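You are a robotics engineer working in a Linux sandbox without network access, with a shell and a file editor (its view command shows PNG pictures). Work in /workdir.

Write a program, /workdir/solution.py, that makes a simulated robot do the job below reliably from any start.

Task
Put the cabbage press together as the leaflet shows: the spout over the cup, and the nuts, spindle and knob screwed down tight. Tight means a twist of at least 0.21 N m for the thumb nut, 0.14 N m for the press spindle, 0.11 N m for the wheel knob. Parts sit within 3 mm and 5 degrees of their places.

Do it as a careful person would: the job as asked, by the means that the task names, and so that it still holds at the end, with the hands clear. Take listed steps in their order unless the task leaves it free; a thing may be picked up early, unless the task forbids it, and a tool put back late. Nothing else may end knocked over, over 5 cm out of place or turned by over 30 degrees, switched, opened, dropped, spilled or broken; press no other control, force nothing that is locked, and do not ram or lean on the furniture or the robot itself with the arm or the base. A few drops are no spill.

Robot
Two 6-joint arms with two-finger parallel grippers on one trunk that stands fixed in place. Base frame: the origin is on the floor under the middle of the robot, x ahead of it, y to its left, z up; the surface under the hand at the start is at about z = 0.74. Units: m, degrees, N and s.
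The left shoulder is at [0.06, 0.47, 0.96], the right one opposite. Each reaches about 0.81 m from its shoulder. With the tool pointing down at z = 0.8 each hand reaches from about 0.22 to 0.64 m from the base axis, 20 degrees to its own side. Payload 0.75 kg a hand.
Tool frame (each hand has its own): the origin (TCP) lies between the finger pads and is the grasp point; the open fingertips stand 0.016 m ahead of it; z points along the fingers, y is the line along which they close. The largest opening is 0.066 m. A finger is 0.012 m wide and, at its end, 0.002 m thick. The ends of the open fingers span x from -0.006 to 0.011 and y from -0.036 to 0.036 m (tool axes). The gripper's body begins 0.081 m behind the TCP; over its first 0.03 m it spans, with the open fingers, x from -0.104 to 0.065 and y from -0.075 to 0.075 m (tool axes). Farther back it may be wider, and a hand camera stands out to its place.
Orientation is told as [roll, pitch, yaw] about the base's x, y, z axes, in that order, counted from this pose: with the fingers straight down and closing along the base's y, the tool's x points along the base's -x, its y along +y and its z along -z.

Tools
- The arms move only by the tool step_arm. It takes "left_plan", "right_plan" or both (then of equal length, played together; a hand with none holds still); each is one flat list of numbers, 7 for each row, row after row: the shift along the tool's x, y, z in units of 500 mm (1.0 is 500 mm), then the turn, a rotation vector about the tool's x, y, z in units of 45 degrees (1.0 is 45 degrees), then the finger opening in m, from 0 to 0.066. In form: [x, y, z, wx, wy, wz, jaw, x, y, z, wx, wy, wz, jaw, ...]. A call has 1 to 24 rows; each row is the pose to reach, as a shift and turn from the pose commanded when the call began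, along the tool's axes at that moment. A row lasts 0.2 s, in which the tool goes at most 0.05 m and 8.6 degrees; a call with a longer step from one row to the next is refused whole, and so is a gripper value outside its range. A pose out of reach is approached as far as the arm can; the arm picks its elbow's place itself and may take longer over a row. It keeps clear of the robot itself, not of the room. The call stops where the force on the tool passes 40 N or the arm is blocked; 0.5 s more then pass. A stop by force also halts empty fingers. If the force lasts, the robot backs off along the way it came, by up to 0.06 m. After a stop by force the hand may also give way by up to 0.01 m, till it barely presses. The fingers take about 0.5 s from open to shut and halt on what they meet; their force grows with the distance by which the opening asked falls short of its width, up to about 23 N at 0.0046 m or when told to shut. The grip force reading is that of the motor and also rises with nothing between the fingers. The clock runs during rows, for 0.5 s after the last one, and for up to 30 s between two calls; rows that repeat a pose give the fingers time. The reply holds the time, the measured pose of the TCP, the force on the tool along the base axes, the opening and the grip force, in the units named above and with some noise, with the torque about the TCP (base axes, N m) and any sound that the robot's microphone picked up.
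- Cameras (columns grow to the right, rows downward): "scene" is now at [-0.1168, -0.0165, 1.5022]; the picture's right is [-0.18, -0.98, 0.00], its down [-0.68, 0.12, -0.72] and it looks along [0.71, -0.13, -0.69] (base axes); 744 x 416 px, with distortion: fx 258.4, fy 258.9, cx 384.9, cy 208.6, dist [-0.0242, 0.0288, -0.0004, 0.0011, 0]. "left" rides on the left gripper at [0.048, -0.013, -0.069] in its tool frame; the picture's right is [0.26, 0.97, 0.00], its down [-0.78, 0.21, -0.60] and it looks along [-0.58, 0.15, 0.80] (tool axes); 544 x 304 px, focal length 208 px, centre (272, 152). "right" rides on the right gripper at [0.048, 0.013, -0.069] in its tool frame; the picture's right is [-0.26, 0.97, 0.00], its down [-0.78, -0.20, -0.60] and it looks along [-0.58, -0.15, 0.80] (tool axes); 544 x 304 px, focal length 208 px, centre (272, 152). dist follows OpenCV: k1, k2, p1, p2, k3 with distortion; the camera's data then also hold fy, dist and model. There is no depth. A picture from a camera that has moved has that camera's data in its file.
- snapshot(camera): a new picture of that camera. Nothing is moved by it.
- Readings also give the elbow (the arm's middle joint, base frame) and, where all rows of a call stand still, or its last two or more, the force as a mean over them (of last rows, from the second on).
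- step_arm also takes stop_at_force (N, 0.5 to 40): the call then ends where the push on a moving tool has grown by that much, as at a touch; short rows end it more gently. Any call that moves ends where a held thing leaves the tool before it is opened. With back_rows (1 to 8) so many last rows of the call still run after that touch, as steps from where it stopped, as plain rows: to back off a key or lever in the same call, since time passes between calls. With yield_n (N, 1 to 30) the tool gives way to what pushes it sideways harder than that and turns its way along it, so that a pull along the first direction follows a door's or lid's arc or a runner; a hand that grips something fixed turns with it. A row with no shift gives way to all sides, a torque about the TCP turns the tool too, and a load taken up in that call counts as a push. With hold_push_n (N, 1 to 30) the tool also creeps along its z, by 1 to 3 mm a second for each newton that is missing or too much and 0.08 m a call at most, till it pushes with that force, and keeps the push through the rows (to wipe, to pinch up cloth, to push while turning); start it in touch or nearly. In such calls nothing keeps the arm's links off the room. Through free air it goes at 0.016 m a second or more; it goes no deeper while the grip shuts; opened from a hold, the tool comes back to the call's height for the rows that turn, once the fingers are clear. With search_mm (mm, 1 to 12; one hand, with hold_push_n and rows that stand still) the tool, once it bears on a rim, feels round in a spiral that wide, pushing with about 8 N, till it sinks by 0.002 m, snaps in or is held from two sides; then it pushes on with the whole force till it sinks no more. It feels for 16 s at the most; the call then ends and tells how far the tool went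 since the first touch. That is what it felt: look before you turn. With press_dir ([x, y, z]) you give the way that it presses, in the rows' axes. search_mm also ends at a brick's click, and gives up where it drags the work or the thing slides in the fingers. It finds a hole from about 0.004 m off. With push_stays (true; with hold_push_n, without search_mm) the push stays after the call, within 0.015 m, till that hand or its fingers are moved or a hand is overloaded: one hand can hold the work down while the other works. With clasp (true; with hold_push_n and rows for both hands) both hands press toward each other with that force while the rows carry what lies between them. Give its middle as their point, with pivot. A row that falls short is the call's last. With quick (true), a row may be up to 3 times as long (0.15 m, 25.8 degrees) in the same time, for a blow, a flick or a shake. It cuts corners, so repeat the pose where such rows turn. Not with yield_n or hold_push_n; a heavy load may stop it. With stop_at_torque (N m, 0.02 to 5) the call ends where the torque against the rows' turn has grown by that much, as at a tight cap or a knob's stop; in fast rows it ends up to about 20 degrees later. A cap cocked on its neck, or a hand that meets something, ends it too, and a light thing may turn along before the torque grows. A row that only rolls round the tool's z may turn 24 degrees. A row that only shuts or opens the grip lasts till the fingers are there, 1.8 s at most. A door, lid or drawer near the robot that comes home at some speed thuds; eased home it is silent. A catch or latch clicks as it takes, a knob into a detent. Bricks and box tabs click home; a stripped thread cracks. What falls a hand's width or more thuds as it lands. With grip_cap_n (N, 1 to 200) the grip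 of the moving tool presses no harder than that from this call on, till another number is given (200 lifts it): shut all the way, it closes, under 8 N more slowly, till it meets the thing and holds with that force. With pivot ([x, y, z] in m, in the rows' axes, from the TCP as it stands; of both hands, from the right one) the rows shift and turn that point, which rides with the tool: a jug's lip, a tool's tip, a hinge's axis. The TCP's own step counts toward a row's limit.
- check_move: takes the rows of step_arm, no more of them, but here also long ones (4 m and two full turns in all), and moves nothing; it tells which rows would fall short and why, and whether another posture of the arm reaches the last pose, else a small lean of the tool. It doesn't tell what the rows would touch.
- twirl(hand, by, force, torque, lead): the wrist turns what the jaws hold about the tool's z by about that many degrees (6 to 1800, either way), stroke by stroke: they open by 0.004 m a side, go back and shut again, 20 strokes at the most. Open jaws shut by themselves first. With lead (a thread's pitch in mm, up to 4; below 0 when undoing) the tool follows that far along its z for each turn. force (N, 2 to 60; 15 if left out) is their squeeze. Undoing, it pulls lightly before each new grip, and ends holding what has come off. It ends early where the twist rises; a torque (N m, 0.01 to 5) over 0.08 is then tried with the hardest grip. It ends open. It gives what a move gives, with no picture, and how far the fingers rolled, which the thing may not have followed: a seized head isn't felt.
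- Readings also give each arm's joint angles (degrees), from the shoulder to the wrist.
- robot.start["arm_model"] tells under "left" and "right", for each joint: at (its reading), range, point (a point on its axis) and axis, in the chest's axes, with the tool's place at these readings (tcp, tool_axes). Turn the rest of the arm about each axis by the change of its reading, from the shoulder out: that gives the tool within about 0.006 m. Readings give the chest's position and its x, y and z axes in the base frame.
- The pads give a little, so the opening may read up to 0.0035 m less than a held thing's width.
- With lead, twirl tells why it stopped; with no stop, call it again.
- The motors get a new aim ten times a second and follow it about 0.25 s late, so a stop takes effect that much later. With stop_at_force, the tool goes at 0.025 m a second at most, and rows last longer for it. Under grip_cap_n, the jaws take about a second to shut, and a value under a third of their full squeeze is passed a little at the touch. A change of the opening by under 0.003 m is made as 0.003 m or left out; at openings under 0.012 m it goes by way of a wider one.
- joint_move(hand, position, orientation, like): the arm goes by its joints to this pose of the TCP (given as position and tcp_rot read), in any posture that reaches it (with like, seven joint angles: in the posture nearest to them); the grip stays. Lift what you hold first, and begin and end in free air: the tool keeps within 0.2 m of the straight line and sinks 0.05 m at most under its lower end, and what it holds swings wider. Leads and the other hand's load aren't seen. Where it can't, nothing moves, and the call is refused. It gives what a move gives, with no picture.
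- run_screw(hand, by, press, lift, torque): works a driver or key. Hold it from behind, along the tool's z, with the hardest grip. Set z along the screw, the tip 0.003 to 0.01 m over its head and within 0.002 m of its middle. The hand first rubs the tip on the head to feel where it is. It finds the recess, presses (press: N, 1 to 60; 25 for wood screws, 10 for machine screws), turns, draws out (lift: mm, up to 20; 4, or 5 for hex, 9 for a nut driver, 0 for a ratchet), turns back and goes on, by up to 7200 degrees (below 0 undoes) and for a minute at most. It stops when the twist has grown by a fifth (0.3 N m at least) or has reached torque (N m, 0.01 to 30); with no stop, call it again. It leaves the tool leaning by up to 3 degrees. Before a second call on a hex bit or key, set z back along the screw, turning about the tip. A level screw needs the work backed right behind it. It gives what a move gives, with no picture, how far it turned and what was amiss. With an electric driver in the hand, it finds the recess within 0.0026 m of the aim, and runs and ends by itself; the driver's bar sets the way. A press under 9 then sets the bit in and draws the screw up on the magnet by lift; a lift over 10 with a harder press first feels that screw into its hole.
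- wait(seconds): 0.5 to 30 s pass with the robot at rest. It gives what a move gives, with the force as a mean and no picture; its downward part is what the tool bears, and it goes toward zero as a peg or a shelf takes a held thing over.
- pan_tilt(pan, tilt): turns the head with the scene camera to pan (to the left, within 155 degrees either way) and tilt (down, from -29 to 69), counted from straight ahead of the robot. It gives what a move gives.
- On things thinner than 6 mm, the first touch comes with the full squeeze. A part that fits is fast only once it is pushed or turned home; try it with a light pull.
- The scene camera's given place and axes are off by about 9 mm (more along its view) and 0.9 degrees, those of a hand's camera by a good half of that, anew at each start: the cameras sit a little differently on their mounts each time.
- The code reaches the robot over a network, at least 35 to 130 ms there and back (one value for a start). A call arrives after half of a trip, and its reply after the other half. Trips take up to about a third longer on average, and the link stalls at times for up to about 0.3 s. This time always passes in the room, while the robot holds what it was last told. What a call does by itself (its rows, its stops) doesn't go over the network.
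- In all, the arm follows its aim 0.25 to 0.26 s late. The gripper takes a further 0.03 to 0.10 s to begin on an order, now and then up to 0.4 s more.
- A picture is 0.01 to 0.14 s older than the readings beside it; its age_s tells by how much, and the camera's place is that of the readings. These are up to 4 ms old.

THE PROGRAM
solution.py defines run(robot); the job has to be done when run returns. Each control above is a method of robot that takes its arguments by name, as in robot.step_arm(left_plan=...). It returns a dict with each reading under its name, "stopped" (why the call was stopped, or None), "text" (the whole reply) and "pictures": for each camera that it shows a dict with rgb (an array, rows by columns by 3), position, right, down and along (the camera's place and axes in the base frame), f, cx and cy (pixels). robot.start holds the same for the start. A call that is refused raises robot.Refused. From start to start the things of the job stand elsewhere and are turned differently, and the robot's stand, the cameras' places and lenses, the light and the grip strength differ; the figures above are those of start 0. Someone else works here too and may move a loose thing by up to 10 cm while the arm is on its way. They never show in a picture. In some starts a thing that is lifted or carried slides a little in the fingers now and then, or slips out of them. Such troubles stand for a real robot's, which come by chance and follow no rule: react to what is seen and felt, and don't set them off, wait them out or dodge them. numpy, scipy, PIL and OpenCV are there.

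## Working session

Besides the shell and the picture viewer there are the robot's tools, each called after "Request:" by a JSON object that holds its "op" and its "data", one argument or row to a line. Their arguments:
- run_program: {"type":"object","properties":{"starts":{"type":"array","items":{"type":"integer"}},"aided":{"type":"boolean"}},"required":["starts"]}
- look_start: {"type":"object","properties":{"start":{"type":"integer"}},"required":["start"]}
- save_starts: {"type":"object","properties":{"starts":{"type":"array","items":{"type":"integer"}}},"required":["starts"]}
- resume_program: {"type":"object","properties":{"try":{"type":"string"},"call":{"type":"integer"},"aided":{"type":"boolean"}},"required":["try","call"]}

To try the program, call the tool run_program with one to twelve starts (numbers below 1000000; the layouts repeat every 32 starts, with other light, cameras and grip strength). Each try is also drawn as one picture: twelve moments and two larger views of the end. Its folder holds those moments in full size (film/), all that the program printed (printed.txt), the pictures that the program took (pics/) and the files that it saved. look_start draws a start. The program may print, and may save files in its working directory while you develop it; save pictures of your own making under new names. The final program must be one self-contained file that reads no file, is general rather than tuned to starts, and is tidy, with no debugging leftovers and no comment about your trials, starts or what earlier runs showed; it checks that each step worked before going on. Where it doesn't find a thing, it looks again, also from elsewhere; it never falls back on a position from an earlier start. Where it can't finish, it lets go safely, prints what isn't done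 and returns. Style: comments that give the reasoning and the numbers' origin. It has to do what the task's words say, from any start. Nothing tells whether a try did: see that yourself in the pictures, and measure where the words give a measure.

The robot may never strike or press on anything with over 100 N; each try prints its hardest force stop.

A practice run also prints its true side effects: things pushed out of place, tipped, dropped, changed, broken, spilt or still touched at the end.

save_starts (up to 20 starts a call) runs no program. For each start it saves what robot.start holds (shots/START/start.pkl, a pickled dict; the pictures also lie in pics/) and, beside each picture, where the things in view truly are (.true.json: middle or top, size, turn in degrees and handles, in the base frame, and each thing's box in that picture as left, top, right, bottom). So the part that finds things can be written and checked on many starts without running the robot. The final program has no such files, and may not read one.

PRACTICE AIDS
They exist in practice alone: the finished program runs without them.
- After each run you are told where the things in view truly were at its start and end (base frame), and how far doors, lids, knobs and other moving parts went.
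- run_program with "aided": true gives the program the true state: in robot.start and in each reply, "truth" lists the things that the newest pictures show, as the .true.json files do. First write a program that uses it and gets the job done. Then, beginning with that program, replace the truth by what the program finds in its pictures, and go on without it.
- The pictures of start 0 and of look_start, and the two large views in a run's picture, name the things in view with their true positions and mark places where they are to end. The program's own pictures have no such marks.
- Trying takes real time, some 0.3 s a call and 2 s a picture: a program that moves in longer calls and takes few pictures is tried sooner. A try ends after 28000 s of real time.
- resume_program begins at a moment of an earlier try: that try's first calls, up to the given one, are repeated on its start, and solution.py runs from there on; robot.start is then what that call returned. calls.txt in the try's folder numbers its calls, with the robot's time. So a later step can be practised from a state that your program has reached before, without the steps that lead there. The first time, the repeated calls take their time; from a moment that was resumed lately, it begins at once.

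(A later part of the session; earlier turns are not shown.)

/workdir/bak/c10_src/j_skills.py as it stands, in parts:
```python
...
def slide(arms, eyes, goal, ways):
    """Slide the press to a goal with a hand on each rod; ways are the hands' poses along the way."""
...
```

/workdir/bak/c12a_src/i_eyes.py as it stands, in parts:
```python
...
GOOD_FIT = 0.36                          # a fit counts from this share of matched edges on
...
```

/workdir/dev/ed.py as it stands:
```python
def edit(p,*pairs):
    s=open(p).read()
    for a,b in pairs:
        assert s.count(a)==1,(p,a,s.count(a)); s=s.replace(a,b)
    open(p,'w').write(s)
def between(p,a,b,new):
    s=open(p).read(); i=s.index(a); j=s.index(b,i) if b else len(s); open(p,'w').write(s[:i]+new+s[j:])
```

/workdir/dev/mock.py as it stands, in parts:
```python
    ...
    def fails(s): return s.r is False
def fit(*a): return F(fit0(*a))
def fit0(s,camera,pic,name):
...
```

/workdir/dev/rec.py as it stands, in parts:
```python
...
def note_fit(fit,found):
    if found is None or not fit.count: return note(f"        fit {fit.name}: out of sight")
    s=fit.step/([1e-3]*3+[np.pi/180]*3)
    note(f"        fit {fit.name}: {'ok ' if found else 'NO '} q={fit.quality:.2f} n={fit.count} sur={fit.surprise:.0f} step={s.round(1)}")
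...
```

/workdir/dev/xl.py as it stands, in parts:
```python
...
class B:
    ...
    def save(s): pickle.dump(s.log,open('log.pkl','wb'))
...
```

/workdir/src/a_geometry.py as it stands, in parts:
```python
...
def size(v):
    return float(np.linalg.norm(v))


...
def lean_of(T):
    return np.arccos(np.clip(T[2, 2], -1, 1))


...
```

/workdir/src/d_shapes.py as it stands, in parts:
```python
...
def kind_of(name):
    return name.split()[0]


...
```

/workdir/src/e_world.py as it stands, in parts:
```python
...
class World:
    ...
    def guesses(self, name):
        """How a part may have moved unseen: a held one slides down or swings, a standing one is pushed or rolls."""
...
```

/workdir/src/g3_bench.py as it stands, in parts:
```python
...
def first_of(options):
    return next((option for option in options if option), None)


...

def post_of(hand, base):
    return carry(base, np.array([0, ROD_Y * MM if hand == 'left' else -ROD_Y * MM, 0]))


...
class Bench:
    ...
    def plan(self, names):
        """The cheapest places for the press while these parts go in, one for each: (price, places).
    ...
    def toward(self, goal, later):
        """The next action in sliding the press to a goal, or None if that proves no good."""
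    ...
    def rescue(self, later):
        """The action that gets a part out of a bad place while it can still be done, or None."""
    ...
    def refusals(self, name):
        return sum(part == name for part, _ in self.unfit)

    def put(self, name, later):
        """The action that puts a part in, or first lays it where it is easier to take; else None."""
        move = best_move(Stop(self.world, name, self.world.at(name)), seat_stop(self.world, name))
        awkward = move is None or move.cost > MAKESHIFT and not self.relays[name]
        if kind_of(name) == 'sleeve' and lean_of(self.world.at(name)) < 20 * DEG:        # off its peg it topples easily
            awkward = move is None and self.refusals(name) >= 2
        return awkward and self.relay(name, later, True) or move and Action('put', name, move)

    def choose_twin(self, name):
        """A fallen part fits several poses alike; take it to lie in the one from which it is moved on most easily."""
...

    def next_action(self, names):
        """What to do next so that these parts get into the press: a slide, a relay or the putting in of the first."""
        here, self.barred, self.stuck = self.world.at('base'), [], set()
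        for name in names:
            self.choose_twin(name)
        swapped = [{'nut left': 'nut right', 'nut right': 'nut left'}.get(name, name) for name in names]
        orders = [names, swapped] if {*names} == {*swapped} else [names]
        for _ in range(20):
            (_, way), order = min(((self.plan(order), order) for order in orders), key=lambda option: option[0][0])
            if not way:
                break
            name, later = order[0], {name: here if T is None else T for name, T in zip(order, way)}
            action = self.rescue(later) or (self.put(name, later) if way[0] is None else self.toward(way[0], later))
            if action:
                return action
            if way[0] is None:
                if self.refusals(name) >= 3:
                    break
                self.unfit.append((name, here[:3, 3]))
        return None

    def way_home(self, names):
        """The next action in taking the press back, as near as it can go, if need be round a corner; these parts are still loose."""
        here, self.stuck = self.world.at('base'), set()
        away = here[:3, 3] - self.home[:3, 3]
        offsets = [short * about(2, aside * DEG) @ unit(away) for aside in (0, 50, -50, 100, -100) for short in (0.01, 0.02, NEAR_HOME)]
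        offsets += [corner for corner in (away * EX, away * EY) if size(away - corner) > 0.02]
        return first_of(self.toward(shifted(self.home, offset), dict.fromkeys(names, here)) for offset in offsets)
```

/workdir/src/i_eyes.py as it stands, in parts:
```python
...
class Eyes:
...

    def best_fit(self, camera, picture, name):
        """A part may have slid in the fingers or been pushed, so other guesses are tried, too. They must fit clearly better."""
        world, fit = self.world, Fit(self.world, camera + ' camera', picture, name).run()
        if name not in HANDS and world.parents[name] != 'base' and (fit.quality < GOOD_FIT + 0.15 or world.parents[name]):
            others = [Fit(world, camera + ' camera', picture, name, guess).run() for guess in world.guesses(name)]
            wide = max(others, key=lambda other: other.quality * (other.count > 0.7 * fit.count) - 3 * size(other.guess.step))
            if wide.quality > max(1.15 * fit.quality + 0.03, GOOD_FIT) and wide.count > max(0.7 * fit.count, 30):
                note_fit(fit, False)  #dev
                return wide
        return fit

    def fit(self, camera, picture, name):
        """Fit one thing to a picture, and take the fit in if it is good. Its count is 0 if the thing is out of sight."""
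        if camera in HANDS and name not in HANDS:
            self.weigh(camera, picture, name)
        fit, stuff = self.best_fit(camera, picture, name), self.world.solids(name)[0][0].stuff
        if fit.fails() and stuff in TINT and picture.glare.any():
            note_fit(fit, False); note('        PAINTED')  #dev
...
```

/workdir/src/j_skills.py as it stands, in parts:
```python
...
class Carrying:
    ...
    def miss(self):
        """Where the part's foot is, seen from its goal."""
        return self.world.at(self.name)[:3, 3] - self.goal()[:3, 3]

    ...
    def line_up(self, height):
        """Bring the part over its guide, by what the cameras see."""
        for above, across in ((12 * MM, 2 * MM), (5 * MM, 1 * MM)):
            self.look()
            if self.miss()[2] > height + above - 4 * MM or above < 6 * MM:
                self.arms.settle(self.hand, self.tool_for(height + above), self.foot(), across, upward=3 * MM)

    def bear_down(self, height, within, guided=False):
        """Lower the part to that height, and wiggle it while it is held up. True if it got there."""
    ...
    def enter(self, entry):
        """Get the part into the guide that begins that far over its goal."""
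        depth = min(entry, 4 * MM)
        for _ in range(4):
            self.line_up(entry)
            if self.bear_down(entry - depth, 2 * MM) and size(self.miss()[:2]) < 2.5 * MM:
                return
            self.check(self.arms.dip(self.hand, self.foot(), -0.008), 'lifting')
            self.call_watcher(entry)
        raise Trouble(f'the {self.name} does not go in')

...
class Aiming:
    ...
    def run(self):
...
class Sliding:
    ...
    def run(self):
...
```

```bash
cd /workdir/dev; export OMP_NUM_THREADS=1 OPENBLAS_NUM_THREADS=1; cat > wide2.py <<'E'
"""Wide fits of held sleeves: the lean error before and after, where the truth is printed."""
import re,glob,sys,numpy as np
for d in sorted(glob.glob('/workdir/runs/05[89]_*')+glob.glob('/workdir/runs/06[2-9]_*')):
    L=open(d+'/log.txt').read().split('\n'); pic=''; act=''; hand=''
    for k,l in enumerate(L[:-1]):
        if 'picture' in l: pic=l.strip()
        if l.startswith('ACTION'): act=l.split('(')[0][7:]; hand=l.split("'")[1] if "'" in l else ''
        m=re.match(r'\s+fit ([a-z ]+): (NO  q=(\S+) n=(\d+)|out of)',l); n=re.match(r'\s+fit ([a-z ]+): ok  q=(\S+) n=(\d+) sur=(\d+) step=(.*)',L[k+1])
        if m and n and m.group(1)==n.group(1) and 'scene' not in pic and m.group(1) in act and m.group(3) and float(m.group(3))>0.62:
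            print(d[-12:],pic,'OWN' if hand in pic else 'watch','|',act,'|',m.group(3),m.group(4),'->',n.group(2),n.group(3),'sur',n.group(4),re.sub(' +',' ',n.group(5)))
E
python3 wide2.py | cut -c1-170; sed -n '/#735 /,/#754 /p' ../runs/062_start237/log.txt | grep -v "out of sight\|fit \(base\|beam\|nut\|basket\|pan\|cup\|sleeve\|plunger\)" | cut -c1-170
```

```text
059_start217 #237 picture left watch | put sleeve right  | 0.89 46 -> 1.36 47 sur 3 [-1.3 -2. 7.2 -1.2 0.9 -0. ]
059_start217 #271 picture left watch | put sleeve left  | 1.10 68 -> 1.60 56 sur 3 [ 0.3 3.7 2. 4.6 -0.9 -0.5]
059_start217 #274 picture right OWN | put sleeve left  | 1.27 87 -> 1.61 84 sur 3 [-0.6 -3.7 -1.7 -5. 1. -0.3]
059_start219 #270 picture left watch | put sleeve left  | 0.93 48 -> 1.43 50 sur 4 [ 3.1 1.1 8.7 1.1 -2.2 -0. ]
059_start219 #275 picture left watch | put sleeve left  | 1.07 57 -> 1.27 59 sur 0 [-1.2 -0.2 2.6 0. 0.3 0.1]
059_start220 #255 picture right OWN | put sleeve right  | 0.73 100 -> 1.22 84 sur 13 [ -0.4 1. -15.2 0.6 -0.5 -0.1]
059_start220 #293 picture right OWN | put sleeve left  | 1.13 89 -> 1.39 87 sur 9 [ 0.5 0.7 11.7 -1.6 0.4 -0.3]
059_start220 #294 picture left watch | put sleeve left  | 0.89 91 -> 1.26 89 sur 12 [-0.7 1.3 13.1 3. -0.8 -0.5]
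059_start220 #308 picture right OWN | put sleeve left  | 1.36 56 -> 1.78 57 sur 0 [-1.5 -5.7 -0.6 -3.3 0.9 -0.2]
059_start220 #597 picture left watch | put spindle  | 0.73 53 -> 1.01 51 sur 1 [-0.5 3. 0.4 1.4 0.3 -0.1]
059_start221 #116 picture left OWN | put pan  | 0.75 81 -> 0.93 74 sur 4 [-1.2 -7.1 -3.1 -1. 1.4 -3.6]
059_start221 #358 picture right OWN | put sleeve right  | 1.06 79 -> 1.38 77 sur 1 [ 1.9 -4.3 0.2 -3.6 -1.5 0.8]
059_start221 #361 picture right OWN | put sleeve right  | 1.22 80 -> 1.44 80 sur 0 [ 0.3 -1.8 0.2 -0.4 0. -0. ]
059_start221 #417 picture left watch | put sleeve left  | 1.30 82 -> 1.54 83 sur 1 [ 0.2 -1. 3.2 -0.2 -0. -0.2]
059_start222 #143 picture left OWN | put pan  | 0.78 133 -> 0.96 128 sur 1 [-3.2 1.3 -5. 2.5 -1.5 -2.5]
059_start222 #379 picture right watch | put sleeve left  | 1.37 86 -> 1.62 88 sur 4 [ 1.7 2.6 7.8 1.8 -1.7 -0.3]
059_start222 #381 picture left OWN | put sleeve left  | 1.19 52 -> 1.60 56 sur 1 [-1.9 -2.7 2.3 -2.1 1.8 -0.1]
059_start222 #819 picture right OWN | put wheel  | 0.67 185 -> 0.80 191 sur 2 [ 0.1 -0. 0.4 -0.3 -1. 3.1]
059_start223 #339 picture right OWN | put sleeve left  | 1.27 89 -> 1.52 88 sur 2 [ 0.6 -6.4 -0.5 -4.3 0.9 -1.7]
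059_start223 #345 picture left watch | put sleeve left  | 0.84 89 -> 1.76 88 sur 2 [ 1.3 5.9 3.8 4.1 -1.2 -0.4]
059_start223 #347 picture right OWN | put sleeve left  | 1.02 92 -> 1.30 86 sur 3 [-0.6 -3.6 -3.5 -4. 1. -0.3]
059_start223 #348 picture left watch | put sleeve left  | 0.85 88 -> 1.73 85 sur 2 [ 1.2 3.2 2.8 3.8 -1.2 -0.3]
059_start223 #355 picture right OWN | put sleeve left  | 1.21 90 -> 1.58 86 sur 2 [-1.6 -6.7 -2. -5.2 1.3 -0.2]
059_start223 #356 picture left watch | put sleeve left  | 1.03 98 -> 1.67 84 sur 1 [ 0.4 3.6 2.1 3.3 -0.8 0.1]
059_start224 #710 picture left watch | put spindle  | 1.05 50 -> 1.31 45 sur 0 [ 0.1 -0.1 1. -0.9 -1.6 0.1]
059_start225 #248 picture right OWN | put sleeve left  | 1.07 83 -> 1.40 74 sur 9 [ -7.4 -11.3 10.6 -7.8 5.1 -0.6]
059_start225 #253 picture right OWN | put sleeve left  | 1.10 83 -> 1.32 71 sur 3 [ -7. -11. -1.9 -7.2 4.7 -0.5]
059_start226 #99 picture left OWN | put pan  | 0.63 134 -> 0.77 133 sur 4 [ 1.8 1.8 -3.7 -2. -3.2 -0.1]
059_start226 #510 picture right OWN | relay spindle  | 0.75 100 -> 0.97 84 sur 5 [-1.8 4.9 -6.9 1.9 2.4 0.1]
059_start226 #536 picture left watch | put spindle  | 0.84 94 -> 1.03 88 sur 8 [ 1.5 -2.8 11.4 -2.8 -1.6 0. ]
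059_start227 #298 picture right OWN | put sleeve left  | 1.14 83 -> 1.63 82 sur 10 [-9. -2.3 11.2 -3.3 6.6 1. ]
059_start227 #306 picture right OWN | put sleeve left  | 1.15 86 -> 1.56 78 sur 10 [-8.1 -1.9 12.3 -1.3 6.3 -0.1]
059_start227 #307 picture left watch | put sleeve left  | 1.09 55 -> 1.64 56 sur 2 [ 8.1 2.2 0.5 1.4 -6. -0.2]
059_start227 #310 picture right OWN | put sleeve left  | 1.13 82 -> 1.51 77 sur 10 [-8.4 -2.8 11.6 -2.1 6.9 -0.4]
059_start227 #316 picture right OWN | put sleeve left  | 1.13 81 -> 1.64 77 sur 3 [-10.1 -1.1 3.4 -0.8 6.6 0.5]
059_start227 #322 picture right OWN | put sleeve left  | 1.04 74 -> 1.45 67 sur 1 [-9. -1.4 0.7 -0.8 5.5 -0.2]
062_start228 #534 picture left watch | put spindle  | 0.69 88 -> 0.98 85 sur 1 [ 0.3 2.6 -0.1 -0.3 -0.1 -0. ]
062_start229 #156 picture left OWN | put pan  | 0.63 172 -> 0.83 159 sur 7 [ 1. -0.3 10.6 -0.3 -3.3 4.1]
062_start229 #250 picture right OWN | put sleeve right  | 1.13 56 -> 1.37 70 sur 4 [-16.4 -6.3 -0.8 -3.8 10. -1.5]
062_start229 #257 picture right OWN | put sleeve right  | 0.91 82 -> 1.26 74 sur 4 [-18.2 -0.5 -1.6 -0.4 10.7 0.2]
062_start229 #264 picture right OWN | put sleeve right  | 0.79 81 -> 1.19 72 sur 7 [-14.8 0.4 9. 0. 10.2 -0.2]
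062_start229 #792 picture left watch | put spindle  | 0.79 57 -> 1.13 56 sur 1 [ 1.9 1.9 0.6 0.6 -0.6 -0.1]
062_start230 #283 picture right OWN | put sleeve left  | 1.04 80 -> 1.46 79 sur 1 [-1.7 -5.1 -1.9 -3.2 1.1 -0.1]
062_start230 #284 picture left watch | put sleeve left  | 0.79 87 -> 1.41 88 sur 1 [ 2.3 4.9 2.1 3.3 -1.4 -0.3]
062_start230 #288 picture right OWN | put sleeve left  | 1.01 79 -> 1.44 78 sur 6 [-2.5 -4.9 10. -3.1 1.4 0.2]
062_start230 #289 picture left watch | put sleeve left  | 0.83 103 -> 1.52 85 sur 1 [ 2.4 5.6 1.2 4.2 -1.6 -0.1]
062_start230 #296 picture right OWN | put sleeve left  | 1.23 57 -> 1.61 50 sur 1 [-3.3 -8.1 -0.7 -4.8 1.8 -0. ]
062_start230 #564 picture left watch | put spindle  | 1.08 41 -> 1.33 38 sur 0 [-1.6 0.9 -0.1 1.1 1.8 0.4]
062_start230 #722 picture left OWN | put knob  | 0.74 56 -> 0.89 53 sur 1 [-0.5 0.1 -2.3 0. 2.8 0.1]
062_start231 #643 picture right watch | put knob  | 0.66 32 -> 0.81 33 sur 1 [-0. 0.6 -2.2 -0.6 0.2 0.2]
062_start232 #119 picture right watch | put pan  | 0.65 193 -> 0.84 191 sur 2 [ 0.5 -0.5 3.1 -0.3 0.3 1.1]
062_start232 #275 picture right OWN | put sleeve right  | 1.01 99 -> 1.26 96 sur 5 [-0. -1.1 9.9 -0.4 0.1 0.1]
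062_start232 #324 picture right OWN | put sleeve left  | 1.45 58 -> 1.76 61 sur 1 [-1.7 -2.1 1.5 0.2 0.1 0.1]
062_start234 #313 picture right OWN | put sleeve left  | 1.30 82 -> 1.69 83 sur 9 [-4.3 3.7 11.3 3.1 3.1 -1.1]
062_start234 #320 picture left watch | put sleeve left  | 0.71 59 -> 1.44 61 sur 2 [ 3.9 8.3 -0.1 5.8 -3.3 -0.5]
062_start234 #322 picture right OWN | put sleeve left  | 1.10 83 -> 1.53 79 sur 2 [-3.9 -7.8 1.3 -5.6 3.2 -0.4]
062_start234 #323 picture left watch | put sleeve left  | 0.63 64 -> 1.48 58 sur 3 [ 4.3 5.6 1.4 4.9 -3.1 0.1]
062_start234 #326 picture right OWN | put sleeve left  | 1.22 83 -> 1.53 78 sur 2 [-3.8 -5.6 -1.5 -4.6 2.9 0.1]
062_start234 #327 picture left watch | put sleeve left  | 0.71 86 -> 1.61 88 sur 2 [ 4.5 5.5 0.1 3.2 -2.3 -0.6]
062_start234 #334 picture right OWN | put sleeve left  | 1.34 74 -> 1.62 74 sur 2 [-4.9 -6. 0.1 -2.9 2. -0. ]
062_start234 #597 picture right watch | put spindle  | 1.02 44 -> 1.29 42 sur 1 [0.2 0.1 2.5 0.4 0.6 0.1]
062_start235 #247 picture right OWN | relay sleeve left  | 0.96 77 -> 1.60 67 sur 5 [-6.9 -8. -2.5 -6.4 5.7 -0.4]
062_start236 #152 picture right watch | put pan  | 0.69 219 -> 0.87 213 sur 0 [ 0.2 -0.5 2. -0.9 -0.5 -1.3]
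062_start238 #463 picture right OWN | put sleeve right  | 0.78 112 -> 0.97 101 sur 4 [ 5.5 1.5 -0.2 1.1 -2.9 -0. ]
062_start238 #991 picture right watch | put spindle  | 0.81 40 -> 1.01 39 sur 5 [ 1.6 -0.9 9.7 -0.4 -0.7 -0.2]
062_start238 #1004 picture right watch | put spindle  | 0.71 36 -> 0.91 38 sur 2 [ 0.5 -0.3 4.2 -1.8 -2.5 -0.1]
062_start238 #1018 picture right watch | put spindle  | 0.66 34 -> 0.92 33 sur 0 [ 0.4 -0.2 2.5 -0.1 -0.2 0.2]
062_start239 #249 picture right OWN | put sleeve left  | 1.28 36 -> 1.81 34 sur 1 [-0.9 -3.3 -3.3 -2.1 0.5 0.3]
062_start239 #523 picture left watch | put spindle  | 0.87 96 -> 1.04 94 sur 1 [ 2.3 -3.4 0.3 -2.1 -1.3 -0. ]
      #735 t=1252.8  L n=13 p=[356.   71.6 962.8] F=[-2.7, 4.3, 7.0] w=24.8/33.3   
   DOWN knob [ 1.8 -0.3  5.8] wanted 0.0
      #736 t=1256.0  L n=13 p=[353.3  73.  958.8] F=[-2.9, 2.9, 6.3] w=24.8/32.3   
      #737 picture left
        fit wheel: ok  q=0.84 n=223 sur=1 step=[ 0.2 -0.2 -0.1 -0.   0.  -0.2]
        fit spindle: ok  q=0.69 n=23 sur=0 step=[ 0.  0. -0. -0. -0. -0.]
        fit knob: ok  q=0.69 n=79 sur=2 step=[ 0.  -0.1  0.1 -1.5 -0.3  0.2]
      #738 picture right
        fit wheel: ok  q=0.83 n=223 sur=2 step=[-0.   0.3  0.1 -0.1  0.1 -0. ]
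   AT knob [-1.2  1.5  2. ] lean [ 0.6 -0.5]
        TRUTH wheel knob [0.356, 0.075, 0.95] yaw -77.0 tilt 0 [0.938, 0.961] 
      #739 t=1258.2  L n=3 p=[353.   73.8 966.1] F=[3.5, -4.8, -2.4] w=24.8/32.9   
      #740 picture left
        fit wheel: ok  q=0.86 n=215 sur=1 step=[-0.   0.1  0.  -0.1 -0.1 -0.2]
        fit spindle: ok  q=0.75 n=23 sur=0 step=[-0.1  0.  -0.  -0.1 -0.1 -0. ]
        fit knob: ok  q=0.70 n=81 sur=1 step=[ 0.  -0.   0.  -0.4 -0.   0.1]
      #741 picture right
        fit wheel: ok  q=0.84 n=230 sur=1 step=[-0.1  0.2  0.  -0.   0.  -0. ]
        fit spindle: ok  q=0.82 n=18 sur=0 step=[-0.   0.   0.  -0.1  0.  -0. ]
   AT knob [-1.2  1.8  9.2] lean [0.1 0.3]
        TRUTH wheel knob [0.356, 0.075, 0.957] yaw -77.0 tilt 1 [0.946, 0.969] 
      #742 picture left
        fit wheel: ok  q=0.85 n=215 sur=3 step=[ 0.1 -0.2 -0.2 -0.   0.  -0.1]
        fit spindle: ok  q=0.70 n=22 sur=0 step=[-0.   0.   0.  -0.  -0.1 -0. ]
        fit knob: ok  q=0.69 n=79 sur=0 step=[ 0.  -0.  -0.1 -0.2 -0.1  0. ]
      #743 picture right
        fit wheel: ok  q=0.84 n=232 sur=1 step=[-0.1  0.1 -0.  -0.   0.  -0. ]
        fit spindle: ok  q=0.83 n=18 sur=0 step=[-0.   0.   0.  -0.1  0.   0. ]
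   AT knob [-1.2  1.9  9.2] lean [0.  0.4]
        TRUTH wheel knob [0.356, 0.075, 0.958] yaw -77.0 tilt 1 [0.946, 0.969] 
   settle left [ 1.2 -1.9 -0.2] 0.6 [ 0.   0.  -0.2  0.   0.2] [0.9 1.1 0.9 1.8 1. ]
      #744 t=1261.6  L n=1 p=[353.8  72.6 966.9] F=[2.5, -3.1, 0.6] w=24.8/33.4   
   settle left [ 0.3 -0.6 -1. ] 1.0 [ 0.   0.  -0.2  0.   0. ] [0.9 1.1 0.9 1.8 1.1]
      #745 t=1263.0  L n=4 p=[353.8  72.6 961.8] F=[-6.7, 8.6, 7.8] w=24.8/32.7   
   DOWN knob [-0.5  0.9  4.9] wanted 0.0
      #746 t=1266.1  L n=13 p=[353.3  72.8 958.8] F=[-5.4, 7.7, 5.5] w=24.8/33.2   
   DOWN knob [-1.1  1.3  1.9] wanted 0.0
      #747 picture left
        fit wheel: ok  q=0.86 n=225 sur=2 step=[ 0.3 -0.2  0.   0.   0.  -0.2]
        fit spindle: ok  q=0.76 n=22 sur=0 step=[-0.   0.  -0.  -0.1 -0.  -0. ]
        fit knob: ok  q=0.71 n=78 sur=1 step=[-0.  -0.1  0.1 -0.6 -0.2  0.3]
      #748 picture right
        fit wheel: ok  q=0.84 n=224 sur=0 step=[-0.  0.  0. -0.  0. -0.]
   AT knob [-1.2  1.4  2. ] lean [ 0.5 -0.1]
        TRUTH wheel knob [0.356, 0.075, 0.95] yaw -77.0 tilt 0 [0.938, 0.961] 
      #749 t=1268.8  L n=3 p=[352.8  72.9 966.6] F=[4.0, -5.5, -2.2] w=24.8/32.7   
      #750 picture left
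        fit wheel: ok  q=0.84 n=216 sur=0 step=[-0.1 -0.  -0.  -0.  -0.1 -0.1]
        fit spindle: ok  q=0.66 n=22 sur=0 step=[ 0.   0.1 -0.  -0.1  0.   0. ]
        fit knob: ok  q=0.73 n=78 sur=0 step=[-0.  -0.  -0.1 -0.2  0.  -0. ]
      #751 picture right
        fit wheel: ok  q=0.82 n=230 sur=2 step=[ 0.1 -0.2  0.1  0.   0.1 -0. ]
        fit spindle: ok  q=0.80 n=18 sur=0 step=[ 0. -0.  0.  0.  0.  0.]
        fit knob: ok  q=0.38 n=32 sur=2 step=[-0.  -1.8 -4.7  3.9 -0.1 -0.1]
   AT knob [-1.3 -0.7 -7. ] lean [-0.2 -3.1]
        TRUTH wheel knob [0.356, 0.074, 0.958] yaw -77.0 tilt 1 [0.946, 0.97] 
      #752 picture left
        fit wheel: ok  q=0.76 n=246 sur=2 step=[-0.1  0.  -0.2 -0.   0.1 -0.1]
        fit spindle: ok  q=0.74 n=20 sur=0 step=[-0.   0.  -0.  -0.1 -0.  -0. ]
        fit knob: NO  q=0.17 n=63 sur=0 step=[ 0.1  0.1 -0.   0.2 -0.  -0. ]
        fit knob: ok  q=0.72 n=76 sur=17 step=[ 0.1  1.6 16.6 -4.  -0.1 -0.2]
      #753 picture right
        fit wheel: ok  q=0.83 n=230 sur=1 step=[ 0.1 -0.1  0.1  0.   0.1  0. ]
        fit spindle: ok  q=0.83 n=18 sur=0 step=[ 0. -0.  0. -0.  0.  0.]
        fit knob: ok  q=0.37 n=35 sur=6 step=[-0.  -7.  -2.7 -0.6 -0.1  0.1]
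   AT knob [-1.2 -6.1 -5.2] lean [-0.4  1.5]
        TRUTH wheel knob [0.356, 0.074, 0.958] yaw -77.0 tilt 1 [0.946, 0.97] 
   settle left [ 1.2  6.1 14.2] 1.6 [ 0.   0.  -0.2  0.   0. ] [0.9 1.1 0.9 1.8 1.1]
      #754 t=1272.8  L n=2 p=[354.1  78.7 979.4] F=[-6.7, 7.5, -3.0] w=24.8/32.9   
```

```bash
cd /workdir; for s in 232 233; do n=$(grep -n "TROUBLE the spout" runs/062_start$s/log.txt | cut -d: -f1); sed -n "$((n-42)),$((n+3))p" runs/062_start$s/log.txt | grep -v "out of sight" | cut -c1-170; grep -n "MOUTH\|SPOUT" runs/062_start$s/log.txt; echo; done; grep -h MOUTH runs/062_*/log.txt | awk '{print $4}' | sort -n | tr '\n' ' '
```

```text
        fit cup: ok  q=0.62 n=44 sur=0 step=[ 0.1 -0.1 -0.1  0.1  0.   0. ]
        fit pan: ok  q=0.75 n=62 sur=6 step=[-0.6  0.3 -1.7  1.   0.7  0. ]
      #123 picture right
        fit base: ok  q=0.87 n=171 sur=2 step=[ 0.3  0.1  0.1 -0.1  0.1 -0. ]
        fit cup: ok  q=0.81 n=46 sur=1 step=[ 0.2  0.1 -0.1 -0.   0.1  0. ]
        fit pan: ok  q=0.89 n=200 sur=4 step=[ 0.2  0.1 -0.2 -0.3 -0.9 -0.2]
   AT pan [-0.2  0.5  0.6] lean [-0.2 -0.4]
        TRUTH juice pan [0.535, 0.11, 0.795] yaw -91.0 tilt 1 [0.779, 0.812] 
      #124 t=259.4  L n=1 p=[482.8  97.3 811.1] F=[-6.8, 6.0, -3.9] w=1.7/32.7   
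      #125 t=260.5  L n=1 p=[482.8  96.3 812.1] F=[-3.6, 2.3, -2.1] w=16.7/0.1   
      #126 t=261.9  L n=4 p=[483.4  97.8 857.4] F=[1.2, -1.7, -5.1] w=16.7/0.0   
      #127 picture left
        fit base: ok  q=0.91 n=50 sur=1 step=[-0.2 -0.4 -0.2 -0.2 -0.  -0. ]
        fit cup: ok  q=0.79 n=57 sur=0 step=[-0.   0.   0.1  0.   0.   0. ]
        fit pan: ok  q=0.84 n=124 sur=7 step=[-0.7 -0.8 -2.1 -0.4  1.7 -2.1]
      #128 picture right
        fit base: ok  q=0.93 n=201 sur=1 step=[-0.   0.2  0.2  0.1  0.1  0.1]
        fit cup: ok  q=0.86 n=45 sur=0 step=[0. 0. 0. 0. 0. 0.]
        fit pan: ok  q=0.85 n=239 sur=4 step=[ 0.2  0.4 -0.9  0.2 -1.1 -0.4]
   SEATED? pan [-0.5 -0.   0.3] 0.7 2.6
        TRUTH juice pan [0.535, 0.11, 0.795] yaw -91.0 tilt 0 [0.78, 0.81] 
   SEATED? pan [-0.5 -0.   0.3] 0.7 2.6
==== ['basket'] pan after call 128 t=261.9 cpu=112
travel left [0.417 0.114 0.854] spare 2.7 rows 16
      #129 t=268.3  L n=24 p=[442.6 116.2 858.5] F=[6.4, -8.6, -3.2] w=16.7/0.0   
      #130 t=270.1  L n=6 p=[416.9 111.1 857.3] F=[5.5, -7.9, -4.8] w=16.7/0.0   
      #131 picture left
        fit base: ok  q=0.66 n=186 sur=1 step=[-0.3  0.2  0.4 -0.2 -0.2 -0.1]
        fit cup: ok  q=0.84 n=105 sur=2 step=[ 0.   0.3  0.2 -0.2 -0.2 -0.2]
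        fit pan: ok  q=0.87 n=136 sur=4 step=[ 0.1  0.3  0.1  0.1 -0.7  0. ]
   MOUTH 1.8 contrast 0.43 second 0.08 from [0.12 0.02 0.09]
travel right [0.427 0.032 0.901] spare 5.2 rows 21
      #132 t=276.0  R n=24 p=[410.  -29.5 892.7] F=[8.9, 6.7, -3.8] w=66.0/0.1   
      #133 t=278.4  R n=9 p=[424.4  28.9 900.3] F=[-6.8, -9.1, 0.9] w=66.0/0.0   
      #134 picture right
        fit base: ok  q=0.84 n=292 sur=4 step=[-0.8 -0.2  1.1  0.1  0.1  0. ]
        fit cup: ok  q=0.90 n=61 sur=0 step=[ 0.1  0.   0.  -0.   0.  -0. ]
        fit pan: ok  q=1.02 n=243 sur=1 step=[-0.1 -0.  -0.2 -0.   0.1 -0.1]
   MOUTH 3.0 contrast 0.38 second 0.22 from [0.08 0.11 0.18]
travel left [0.519 0.111 0.92 ] spare 12.5 rows 17
      #135 t=284.1  L n=23 p=[517.1 112.5 921. ] F=[-11.7, 10.1, -1.5] w=16.7/0.0   
      #136 picture left
TROUBLE the spout does not show where it should
        TRUTH juice cup [0.468, 0.109, 0.767] yaw -89.0 tilt 0 [0.754, 0.78] 
        TRUTH juice pan [0.535, 0.11, 0.795] yaw -91.0 tilt 0 [0.78, 0.81] 
        TRUTH slatted press basket [0.539, 0.34, 0.771] yaw 2.0 tilt 0 [0.74, 0.802] 
437:   MOUTH 1.8 contrast 0.43 second 0.08 from [0.12 0.02 0.09]
445:   MOUTH 3.0 contrast 0.38 second 0.22 from [0.08 0.11 0.18]
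507:   MOUTH 2.0 contrast 0.61 second 0.1 from [0.12 0.02 0.09]
508:   SPOUT 1.2

        fit pan: ok  q=0.90 n=150 sur=0 step=[-0.   0.   0.  -0.   0.1  0. ]
   AT pan [-0.  -1.  16.2] lean [ 0.3 -0.3]
        TRUTH juice pan [0.448, -0.041, 0.811] yaw -87.0 tilt 0 [0.795, 0.826] 
   settle left [ 0.   1.  -5.2] 0.3 [-0.1 -0.2  0.1  0.1 -0. ] [1.1 0.9 1.1 1.6 1.7]
      #156 t=328.0  L n=1 p=[401.7 -24.5 819.9] F=[-6.9, 10.4, 0.6] w=2.3/33.1   
   settle left [ 0.3 -0.2 -0.1] 0.7 [-0.1 -0.2  0.1  0.1 -0. ] [1.1 0.9 1.1 1.6 1.7]
      #157 t=329.4  L n=4 p=[403.3 -26.  814. ] F=[-3.2, 3.6, 5.1] w=2.3/33.2   
   DOWN pan [ 1.5 -1.4  5.6] wanted 2.0
      #158 t=332.7  L n=13 p=[401.6 -24.8 809. ] F=[-8.2, 11.1, 1.3] w=2.3/32.8   
   DOWN pan [-0.5  0.1 -0. ] wanted 2.0
      #159 picture left
        fit base: ok  q=1.01 n=70 sur=2 step=[ 0.1 -0.1 -0.3 -0.1 -0.3 -0. ]
        fit cup: ok  q=0.79 n=69 sur=1 step=[ 0.1 -0.  -0.1 -0.1  0.  -0. ]
        fit pan: ok  q=0.71 n=148 sur=0 step=[ 0.1 -0.1  0.2  0.1 -0.4 -0. ]
   AT pan [-0.5  0.2  0.5] lean [ 0.3 -1.1]
        TRUTH juice pan [0.447, -0.04, 0.796] yaw -87.0 tilt 1 [0.779, 0.812] 
      #160 t=334.9  L n=1 p=[401.3 -24.8 809.1] F=[0.6, -0.9, -3.8] w=2.3/33.2   
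      #161 t=336.1  L n=1 p=[401.1 -24.5 809.4] F=[2.6, -3.2, -2.3] w=17.5/0.2   
      #162 t=337.6  L n=4 p=[401.2 -20.8 849. ] F=[-0.4, -0.6, -5.6] w=17.5/0.1   
      #163 picture left
        fit base: ok  q=0.92 n=72 sur=2 step=[-0.3  0.1 -0.3  0.2 -0.1 -0.1]
        fit cup: ok  q=0.84 n=68 sur=0 step=[-0. -0.  0. -0.  0.  0.]
        fit pan: ok  q=0.91 n=245 sur=0 step=[ 0.3 -0.  -0.2 -0.8 -0.1 -0.1]
   SEATED? pan [-0.4  0.1  0. ] 0.3 0.0
        TRUTH juice pan [0.447, -0.04, 0.795] yaw -87.0 tilt 0 [0.78, 0.81] 
   SEATED? pan [-0.4  0.1  0. ] 0.3 0.0
==== ['basket'] pan after call 163 t=337.6 cpu=131
travel left [0.29 0.4  1.06] spare 2.0 rows 18
      #164 t=343.9  L n=24 p=[ 349.4  338.7 1068.7] F=[8.4, -4.1, 3.4] w=17.5/0.1   
      #165 t=345.3  L n=4 p=[ 289.6  398.2 1059.4] F=[5.6, -2.0, 3.2] w=17.5/0.1   
travel right [ 0.311 -0.034  0.873] spare 2.1 rows 21
      #166 t=350.8  R n=24 p=[ 278.3 -143.5  854.3] F=[-2.6, -7.9, 0.5] w=35.6/0.0   
      #167 t=353.0  R n=8 p=[311.4 -35.2 871.5] F=[-3.8, -9.7, 1.3] w=35.6/0.0   
      #168 picture right
        fit base: ok  q=0.82 n=291 sur=1 step=[-0.8  0.1  0.1  0.2  0.1  0.1]
        fit cup: ok  q=0.82 n=93 sur=3 step=[-0.3 -0.2 -0.3  0.1 -0.4  0.2]
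        fit pan: ok  q=0.79 n=233 sur=4 step=[-0.1 -0.1 -0.7 -0.3 -0.1  0.1]
   MOUTH 3.5 contrast 0.36 second 0.34 from [0.14 0.02 0.11]
travel right [ 0.434 -0.048  0.92 ] spare 20.0 rows 15
      #169 t=359.4  R n=24 p=[415.9 -48.6 905.4] F=[-5.2, -6.8, 0.0] w=35.6/0.0   
      #170 t=360.8  R n=4 p=[433.9 -48.9 921. ] F=[-10.5, -10.2, -1.3] w=35.6/0.1   
      #171 picture right
TROUBLE the spout does not show where it should
        TRUTH juice cup [0.38, -0.039, 0.767] yaw -104.0 tilt 0 [0.754, 0.78] 
        TRUTH juice pan [0.447, -0.04, 0.795] yaw -87.0 tilt 0 [0.78, 0.81] 
        TRUTH slatted press basket [0.654, 0.167, 0.771] yaw 55.0 tilt 0 [0.74, 0.802] 
526:   MOUTH 3.5 contrast 0.36 second 0.34 from [0.14 0.02 0.11]
589:   MOUTH -4.8 contrast 0.56 second 0.48 from [ 0.12 -0.01  0.09]
590:   SPOUT -3.4
623:   MOUTH 0.2 contrast 0.97 second 0.26 from [0.12 0.01 0.09]
624:   SPOUT -2.1
657:   MOUTH 0.0 contrast 0.72 second 0.24 from [0.12 0.01 0.09]
658:   SPOUT -1.9

0.36 0.38 0.43 0.54 0.56 0.61 0.61 0.69 0.72 0.73 0.78 0.8 0.84 0.93 0.97 1.01 1.18 1.5 
```

```bash
cd /workdir/dev; export OMP_NUM_THREADS=1 OPENBLAS_NUM_THREADS=1; cat > /tmp/e.py <<'E'
from ed import *
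between('/workdir/src/i_eyes.py','    def best_fit(','    def fit(','''    def best_fit(self, camera, picture, name):
        """A part may have slid in the fingers or been pushed, so other guesses are tried, too. They must fit clearly better.

        The hand's own camera tells badly how a held part leans, so there a fit that is good stays.
        """
        world, fit = self.world, Fit(self.world, camera + ' camera', picture, name).run()
        holder = name not in HANDS and world.parents[name]
        good = {None: GOOD_FIT + 0.15, 'base': 0, False: 0, camera: 0.78}.get(holder, np.inf)
        if fit.quality < good:
            others = [Fit(world, camera + ' camera', picture, name, guess).run() for guess in world.guesses(name)]
            wide = max(others, key=lambda other: other.quality * (other.count > 0.7 * fit.count) - 3 * size(other.guess.step))
            if wide.quality > max(1.15 * fit.quality + 0.03, GOOD_FIT + 0.12 * bool(holder)) and wide.count > max(0.7 * fit.count, 30):
                note_fit(fit, False)  #dev
                return wide
        return fit

''')
edit('/workdir/src/i_eyes.py',('''        holder = name not in HANDS and world.parents[name]
        good = {None: GOOD_FIT + 0.15, 'base': 0, False: 0, camera: 0.78}.get(holder, np.inf)
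        if fit.quality < good:
''','''        if name in HANDS or world.parents[name] == 'base':
            return fit
        holder = world.parents[name]
        if fit.quality < {None: GOOD_FIT + 0.15, camera: 0.78}.get(holder, np.inf):
'''))
edit('/workdir/src/j_skills.py',('''        for _ in range(4):
            self.line_up(entry)
            if self.bear_down(entry - depth, 2 * MM) and size(self.miss()[:2]) < 2.5 * MM:
''','''        for within in (2, 2.4, 2.8, 3.2):                # what the fingers hide may hang a little lower than it seems
            self.line_up(entry)
            if self.bear_down(entry - depth, within * MM) and size(self.miss()[:2]) < 2.5 * MM:
'''))
between('/workdir/src/g3_bench.py','    def next_action(','    def way_home(','''    def next_action(self, names):
        """What to do next so that these parts get into the press: a slide, a relay or the putting in of the first."""
        for name in names:
            self.choose_twin(name)
        sleeves = {name for name in names if topples(self.world, name)}
        return first_of(self.action_for(names, stuck) for stuck in [sleeves, set()][:1 + bool(sleeves)])

    def action_for(self, names, stuck):
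        """The same, with some parts that are not to be laid aside for a slide."""
        here, self.barred, self.stuck = self.world.at('base'), [], stuck
        swapped = [{'nut left': 'nut right', 'nut right': 'nut left'}.get(name, name) for name in names]
        orders = [names, swapped] if {*names} == {*swapped} else [names]
        for _ in range(20):
            (_, way), order = min(((self.plan(order), order) for order in orders), key=lambda option: option[0][0])
            if not way:
                break
            name, later = order[0], {name: here if T is None else T for name, T in zip(order, way)}
            action = self.rescue(later) or (self.put(name, later) if way[0] is None else self.toward(way[0], later))
            if action:
                return action
            if way[0] is None:
                if self.refusals(name) >= 3:
                    break
                self.unfit.append((name, here[:3, 3]))
        return None

''')
edit('/workdir/src/g3_bench.py',('''        if kind_of(name) == 'sleeve' and lean_of(self.world.at(name)) < 20 * DEG:        # off its peg it topples easily
''','''        if topples(self.world, name):
'''),('''def post_of(hand, base):''','''def topples(world, name):
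    """Off its peg a sleeve stands badly, so it is laid aside only where there is no other way."""
    return kind_of(name) == 'sleeve' and lean_of(world.at(name)) < 20 * DEG


def post_of(hand, base):'''))
E
python3 -c "import sys; sys.path.insert(0,'.'); exec(open('/tmp/e.py').read())"; grep -n "ACTION" ../runs/062_start235/log.txt | head -14 | cut -c1-150; grep -n "haul\|Sliding" mock.py dry2.py; sed -n 1,30p mock.py | cut -c1-170; ls lay* 2>/dev/null | head -3
```

```text
379:ACTION put cup ('left', np.float64(0.2), array([0.469, 0.114, 0.754]), 'tilt', 0) t 185.7
436:ACTION put pan ('left', np.float64(0.2), array([0.546, 0.115, 0.78 ]), 'tilt', 0) t 238.2
508:ACTION put basket ('left', np.float64(0.1), array([0.546, 0.115, 0.79 ]), 'tilt', 0) t 282.7
572:ACTION put plunger ('left', np.float64(0.6), array([0.546, 0.115, 0.795]), 'tilt', 20) t 318.3
654:ACTION relay nut left ('left', np.float64(1.1), array([0.392, 0.267, 0.74 ]), 'tilt', 0) t 356.9
772:ACTION relay nut right ('right', np.float64(2.2), array([ 0.332, -0.183,  0.74 ]), 'tilt', 0) t 404.4
816:ACTION relay beam ('right', np.float64(0.7), array([ 0.518, -0.202,  0.74 ]), 'tilt', 0) t 430.6
856:ACTION relay sleeve left ('right', np.float64(4.3), array([0.332, 0.147, 0.74 ]), 'tilt', 40) t 458.1
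899:ACTION slide base [ 0.405 -0.04   0.74 ] t 489.0
959:ACTION put sleeve right ('right', np.float64(0.8), array([ 0.409, -0.125,  0.754]), 'tilt', 30) t 525.9
1090:ACTION put sleeve left ('left', np.float64(0.2), array([0.402, 0.046, 0.754]), 'tilt', 10) t 576.9
1239:ACTION put sleeve left ('left', np.float64(0.4), array([0.401, 0.046, 0.754]), 'tilt', 20) t 648.0
1348:ACTION put sleeve left ('left', np.float64(0.9), array([0.401, 0.046, 0.754]), 'tilt', 30) t 699.1
1449:ACTION put sleeve left ('left', np.float64(1.0), array([0.401, 0.046, 0.754]), 'tilt', 30) t 741.8
"""mock.py LAYOUT.. : the job on a kinematic stand-in, with fits replaced by the truth. Finds crashes and planning dead ends."""
import sys; sys.path[:0]=['/workdir/dev','/workdir/src']
from rec import *
import n_job,i_eyes,m_search
from n_job import *
import dry,lay,traceback,json
class Refused(Exception): pass
def layout(s,w):
    f=f'/workdir/dev/layouts/{s%32}.pkl'
    if os.path.exists(f):
        P,front=pickle.load(open(f,'rb'))
        for n,T in P.items(): w.add(n,T,doubt(1,1))
        return front
    dry.fill(w,dry.merged(lay.things(s)),spin=np.random.default_rng(s).uniform(0,6.28)); b=w.at('base')[:3,3]; w.add('leaflet',standing(b[0]+.165,b[1]),doubt(1,1)); retur
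def rest(n,T):
    k=kind_of(n); m=middle_of(n,T)*[1,1,0]
    if lean_of(T)<.6 or k not in ON_SIDE: return standing(*T[:2,3],yaw_of(T))
    return shifted(lying(k,180) if lean_of(T)>2.5 else lying(k,ON_SIDE[k],np.degrees(np.arctan2(T[1,2],T[0,2]))),m)
class Robot:
    Refused=Refused
    def __init__(s,n):
        s.start=pickle.load(open(f'/workdir/shots/{n%32}/start.pkl','rb')); w=World(s.start); s.front=layout(n,w); s.T={k:w.at(k) for k in w.parts()}
        s.q={h:w.joints[h].copy() for h in HANDS}; s.cmd={h:tool_at(h,s.q[h]+sag(h,s.q[h],0)) for h in HANDS}; s.open=dict.fromkeys(HANDS,.066); s.held=dict.fromkeys(HAND
    def reading(s,stopped=None):
        r=dict(time_s=round(s.t,1),stopped=stopped,text=stopped or '')
        for h in HANDS:
            T=tool_at(h,s.q[h]); r[h+'_position']=T[:3,3]; r[h+'_tcp_rot']=Rotation.from_matrix(T[:3,:3]@FINGERS_DOWN).as_euler('xyz',degrees=True)
            r.update({h+'_ft_force':[0,0,0],h+'_moment':[0,0,s.M[h]],h+'_gripper_width':s.open[h],h+'_gripper_force':33 if s.held[h] else 0,h+'_joint angles':[0]*7})
        return r
    def seat(s,n): return s.T['base']@pose(np.multiply(SEATS[n].place,MM))
lay.py

layouts:
```

```bash
cd /workdir/dev; export OMP_NUM_THREADS=1 OPENBLAS_NUM_THREADS=1; (python3 mock.py 11 > /tmp/m11.txt 2>&1 &) ; grep -B8 "MOUTH" ../runs/062_start233/log.txt | grep picture; python3 show.py 062_start232 131 134 -r; cp ../v/a.png /tmp/a1.png; python3 show.py 062_start233 168 $(grep -B5 "MOUTH" ../runs/062_start233/log.txt | grep picture | sed -n 2p | sed 's/.*#\([0-9]*\).*/\1/') -r; python3 -c "
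from PIL import Image
a,b=Image.open('/tmp/a1.png'),Image.open('/workdir/v/a.png'); c=Image.new('RGB',(a.width,a.height+b.height)); c.paste(a,(0,0)); c.paste(b,(0,a.height)); c.save('/workdir/v/a.png')"
```

```text
      #168 picture right
      #183 picture right
      #198 picture right
      #213 picture right
```

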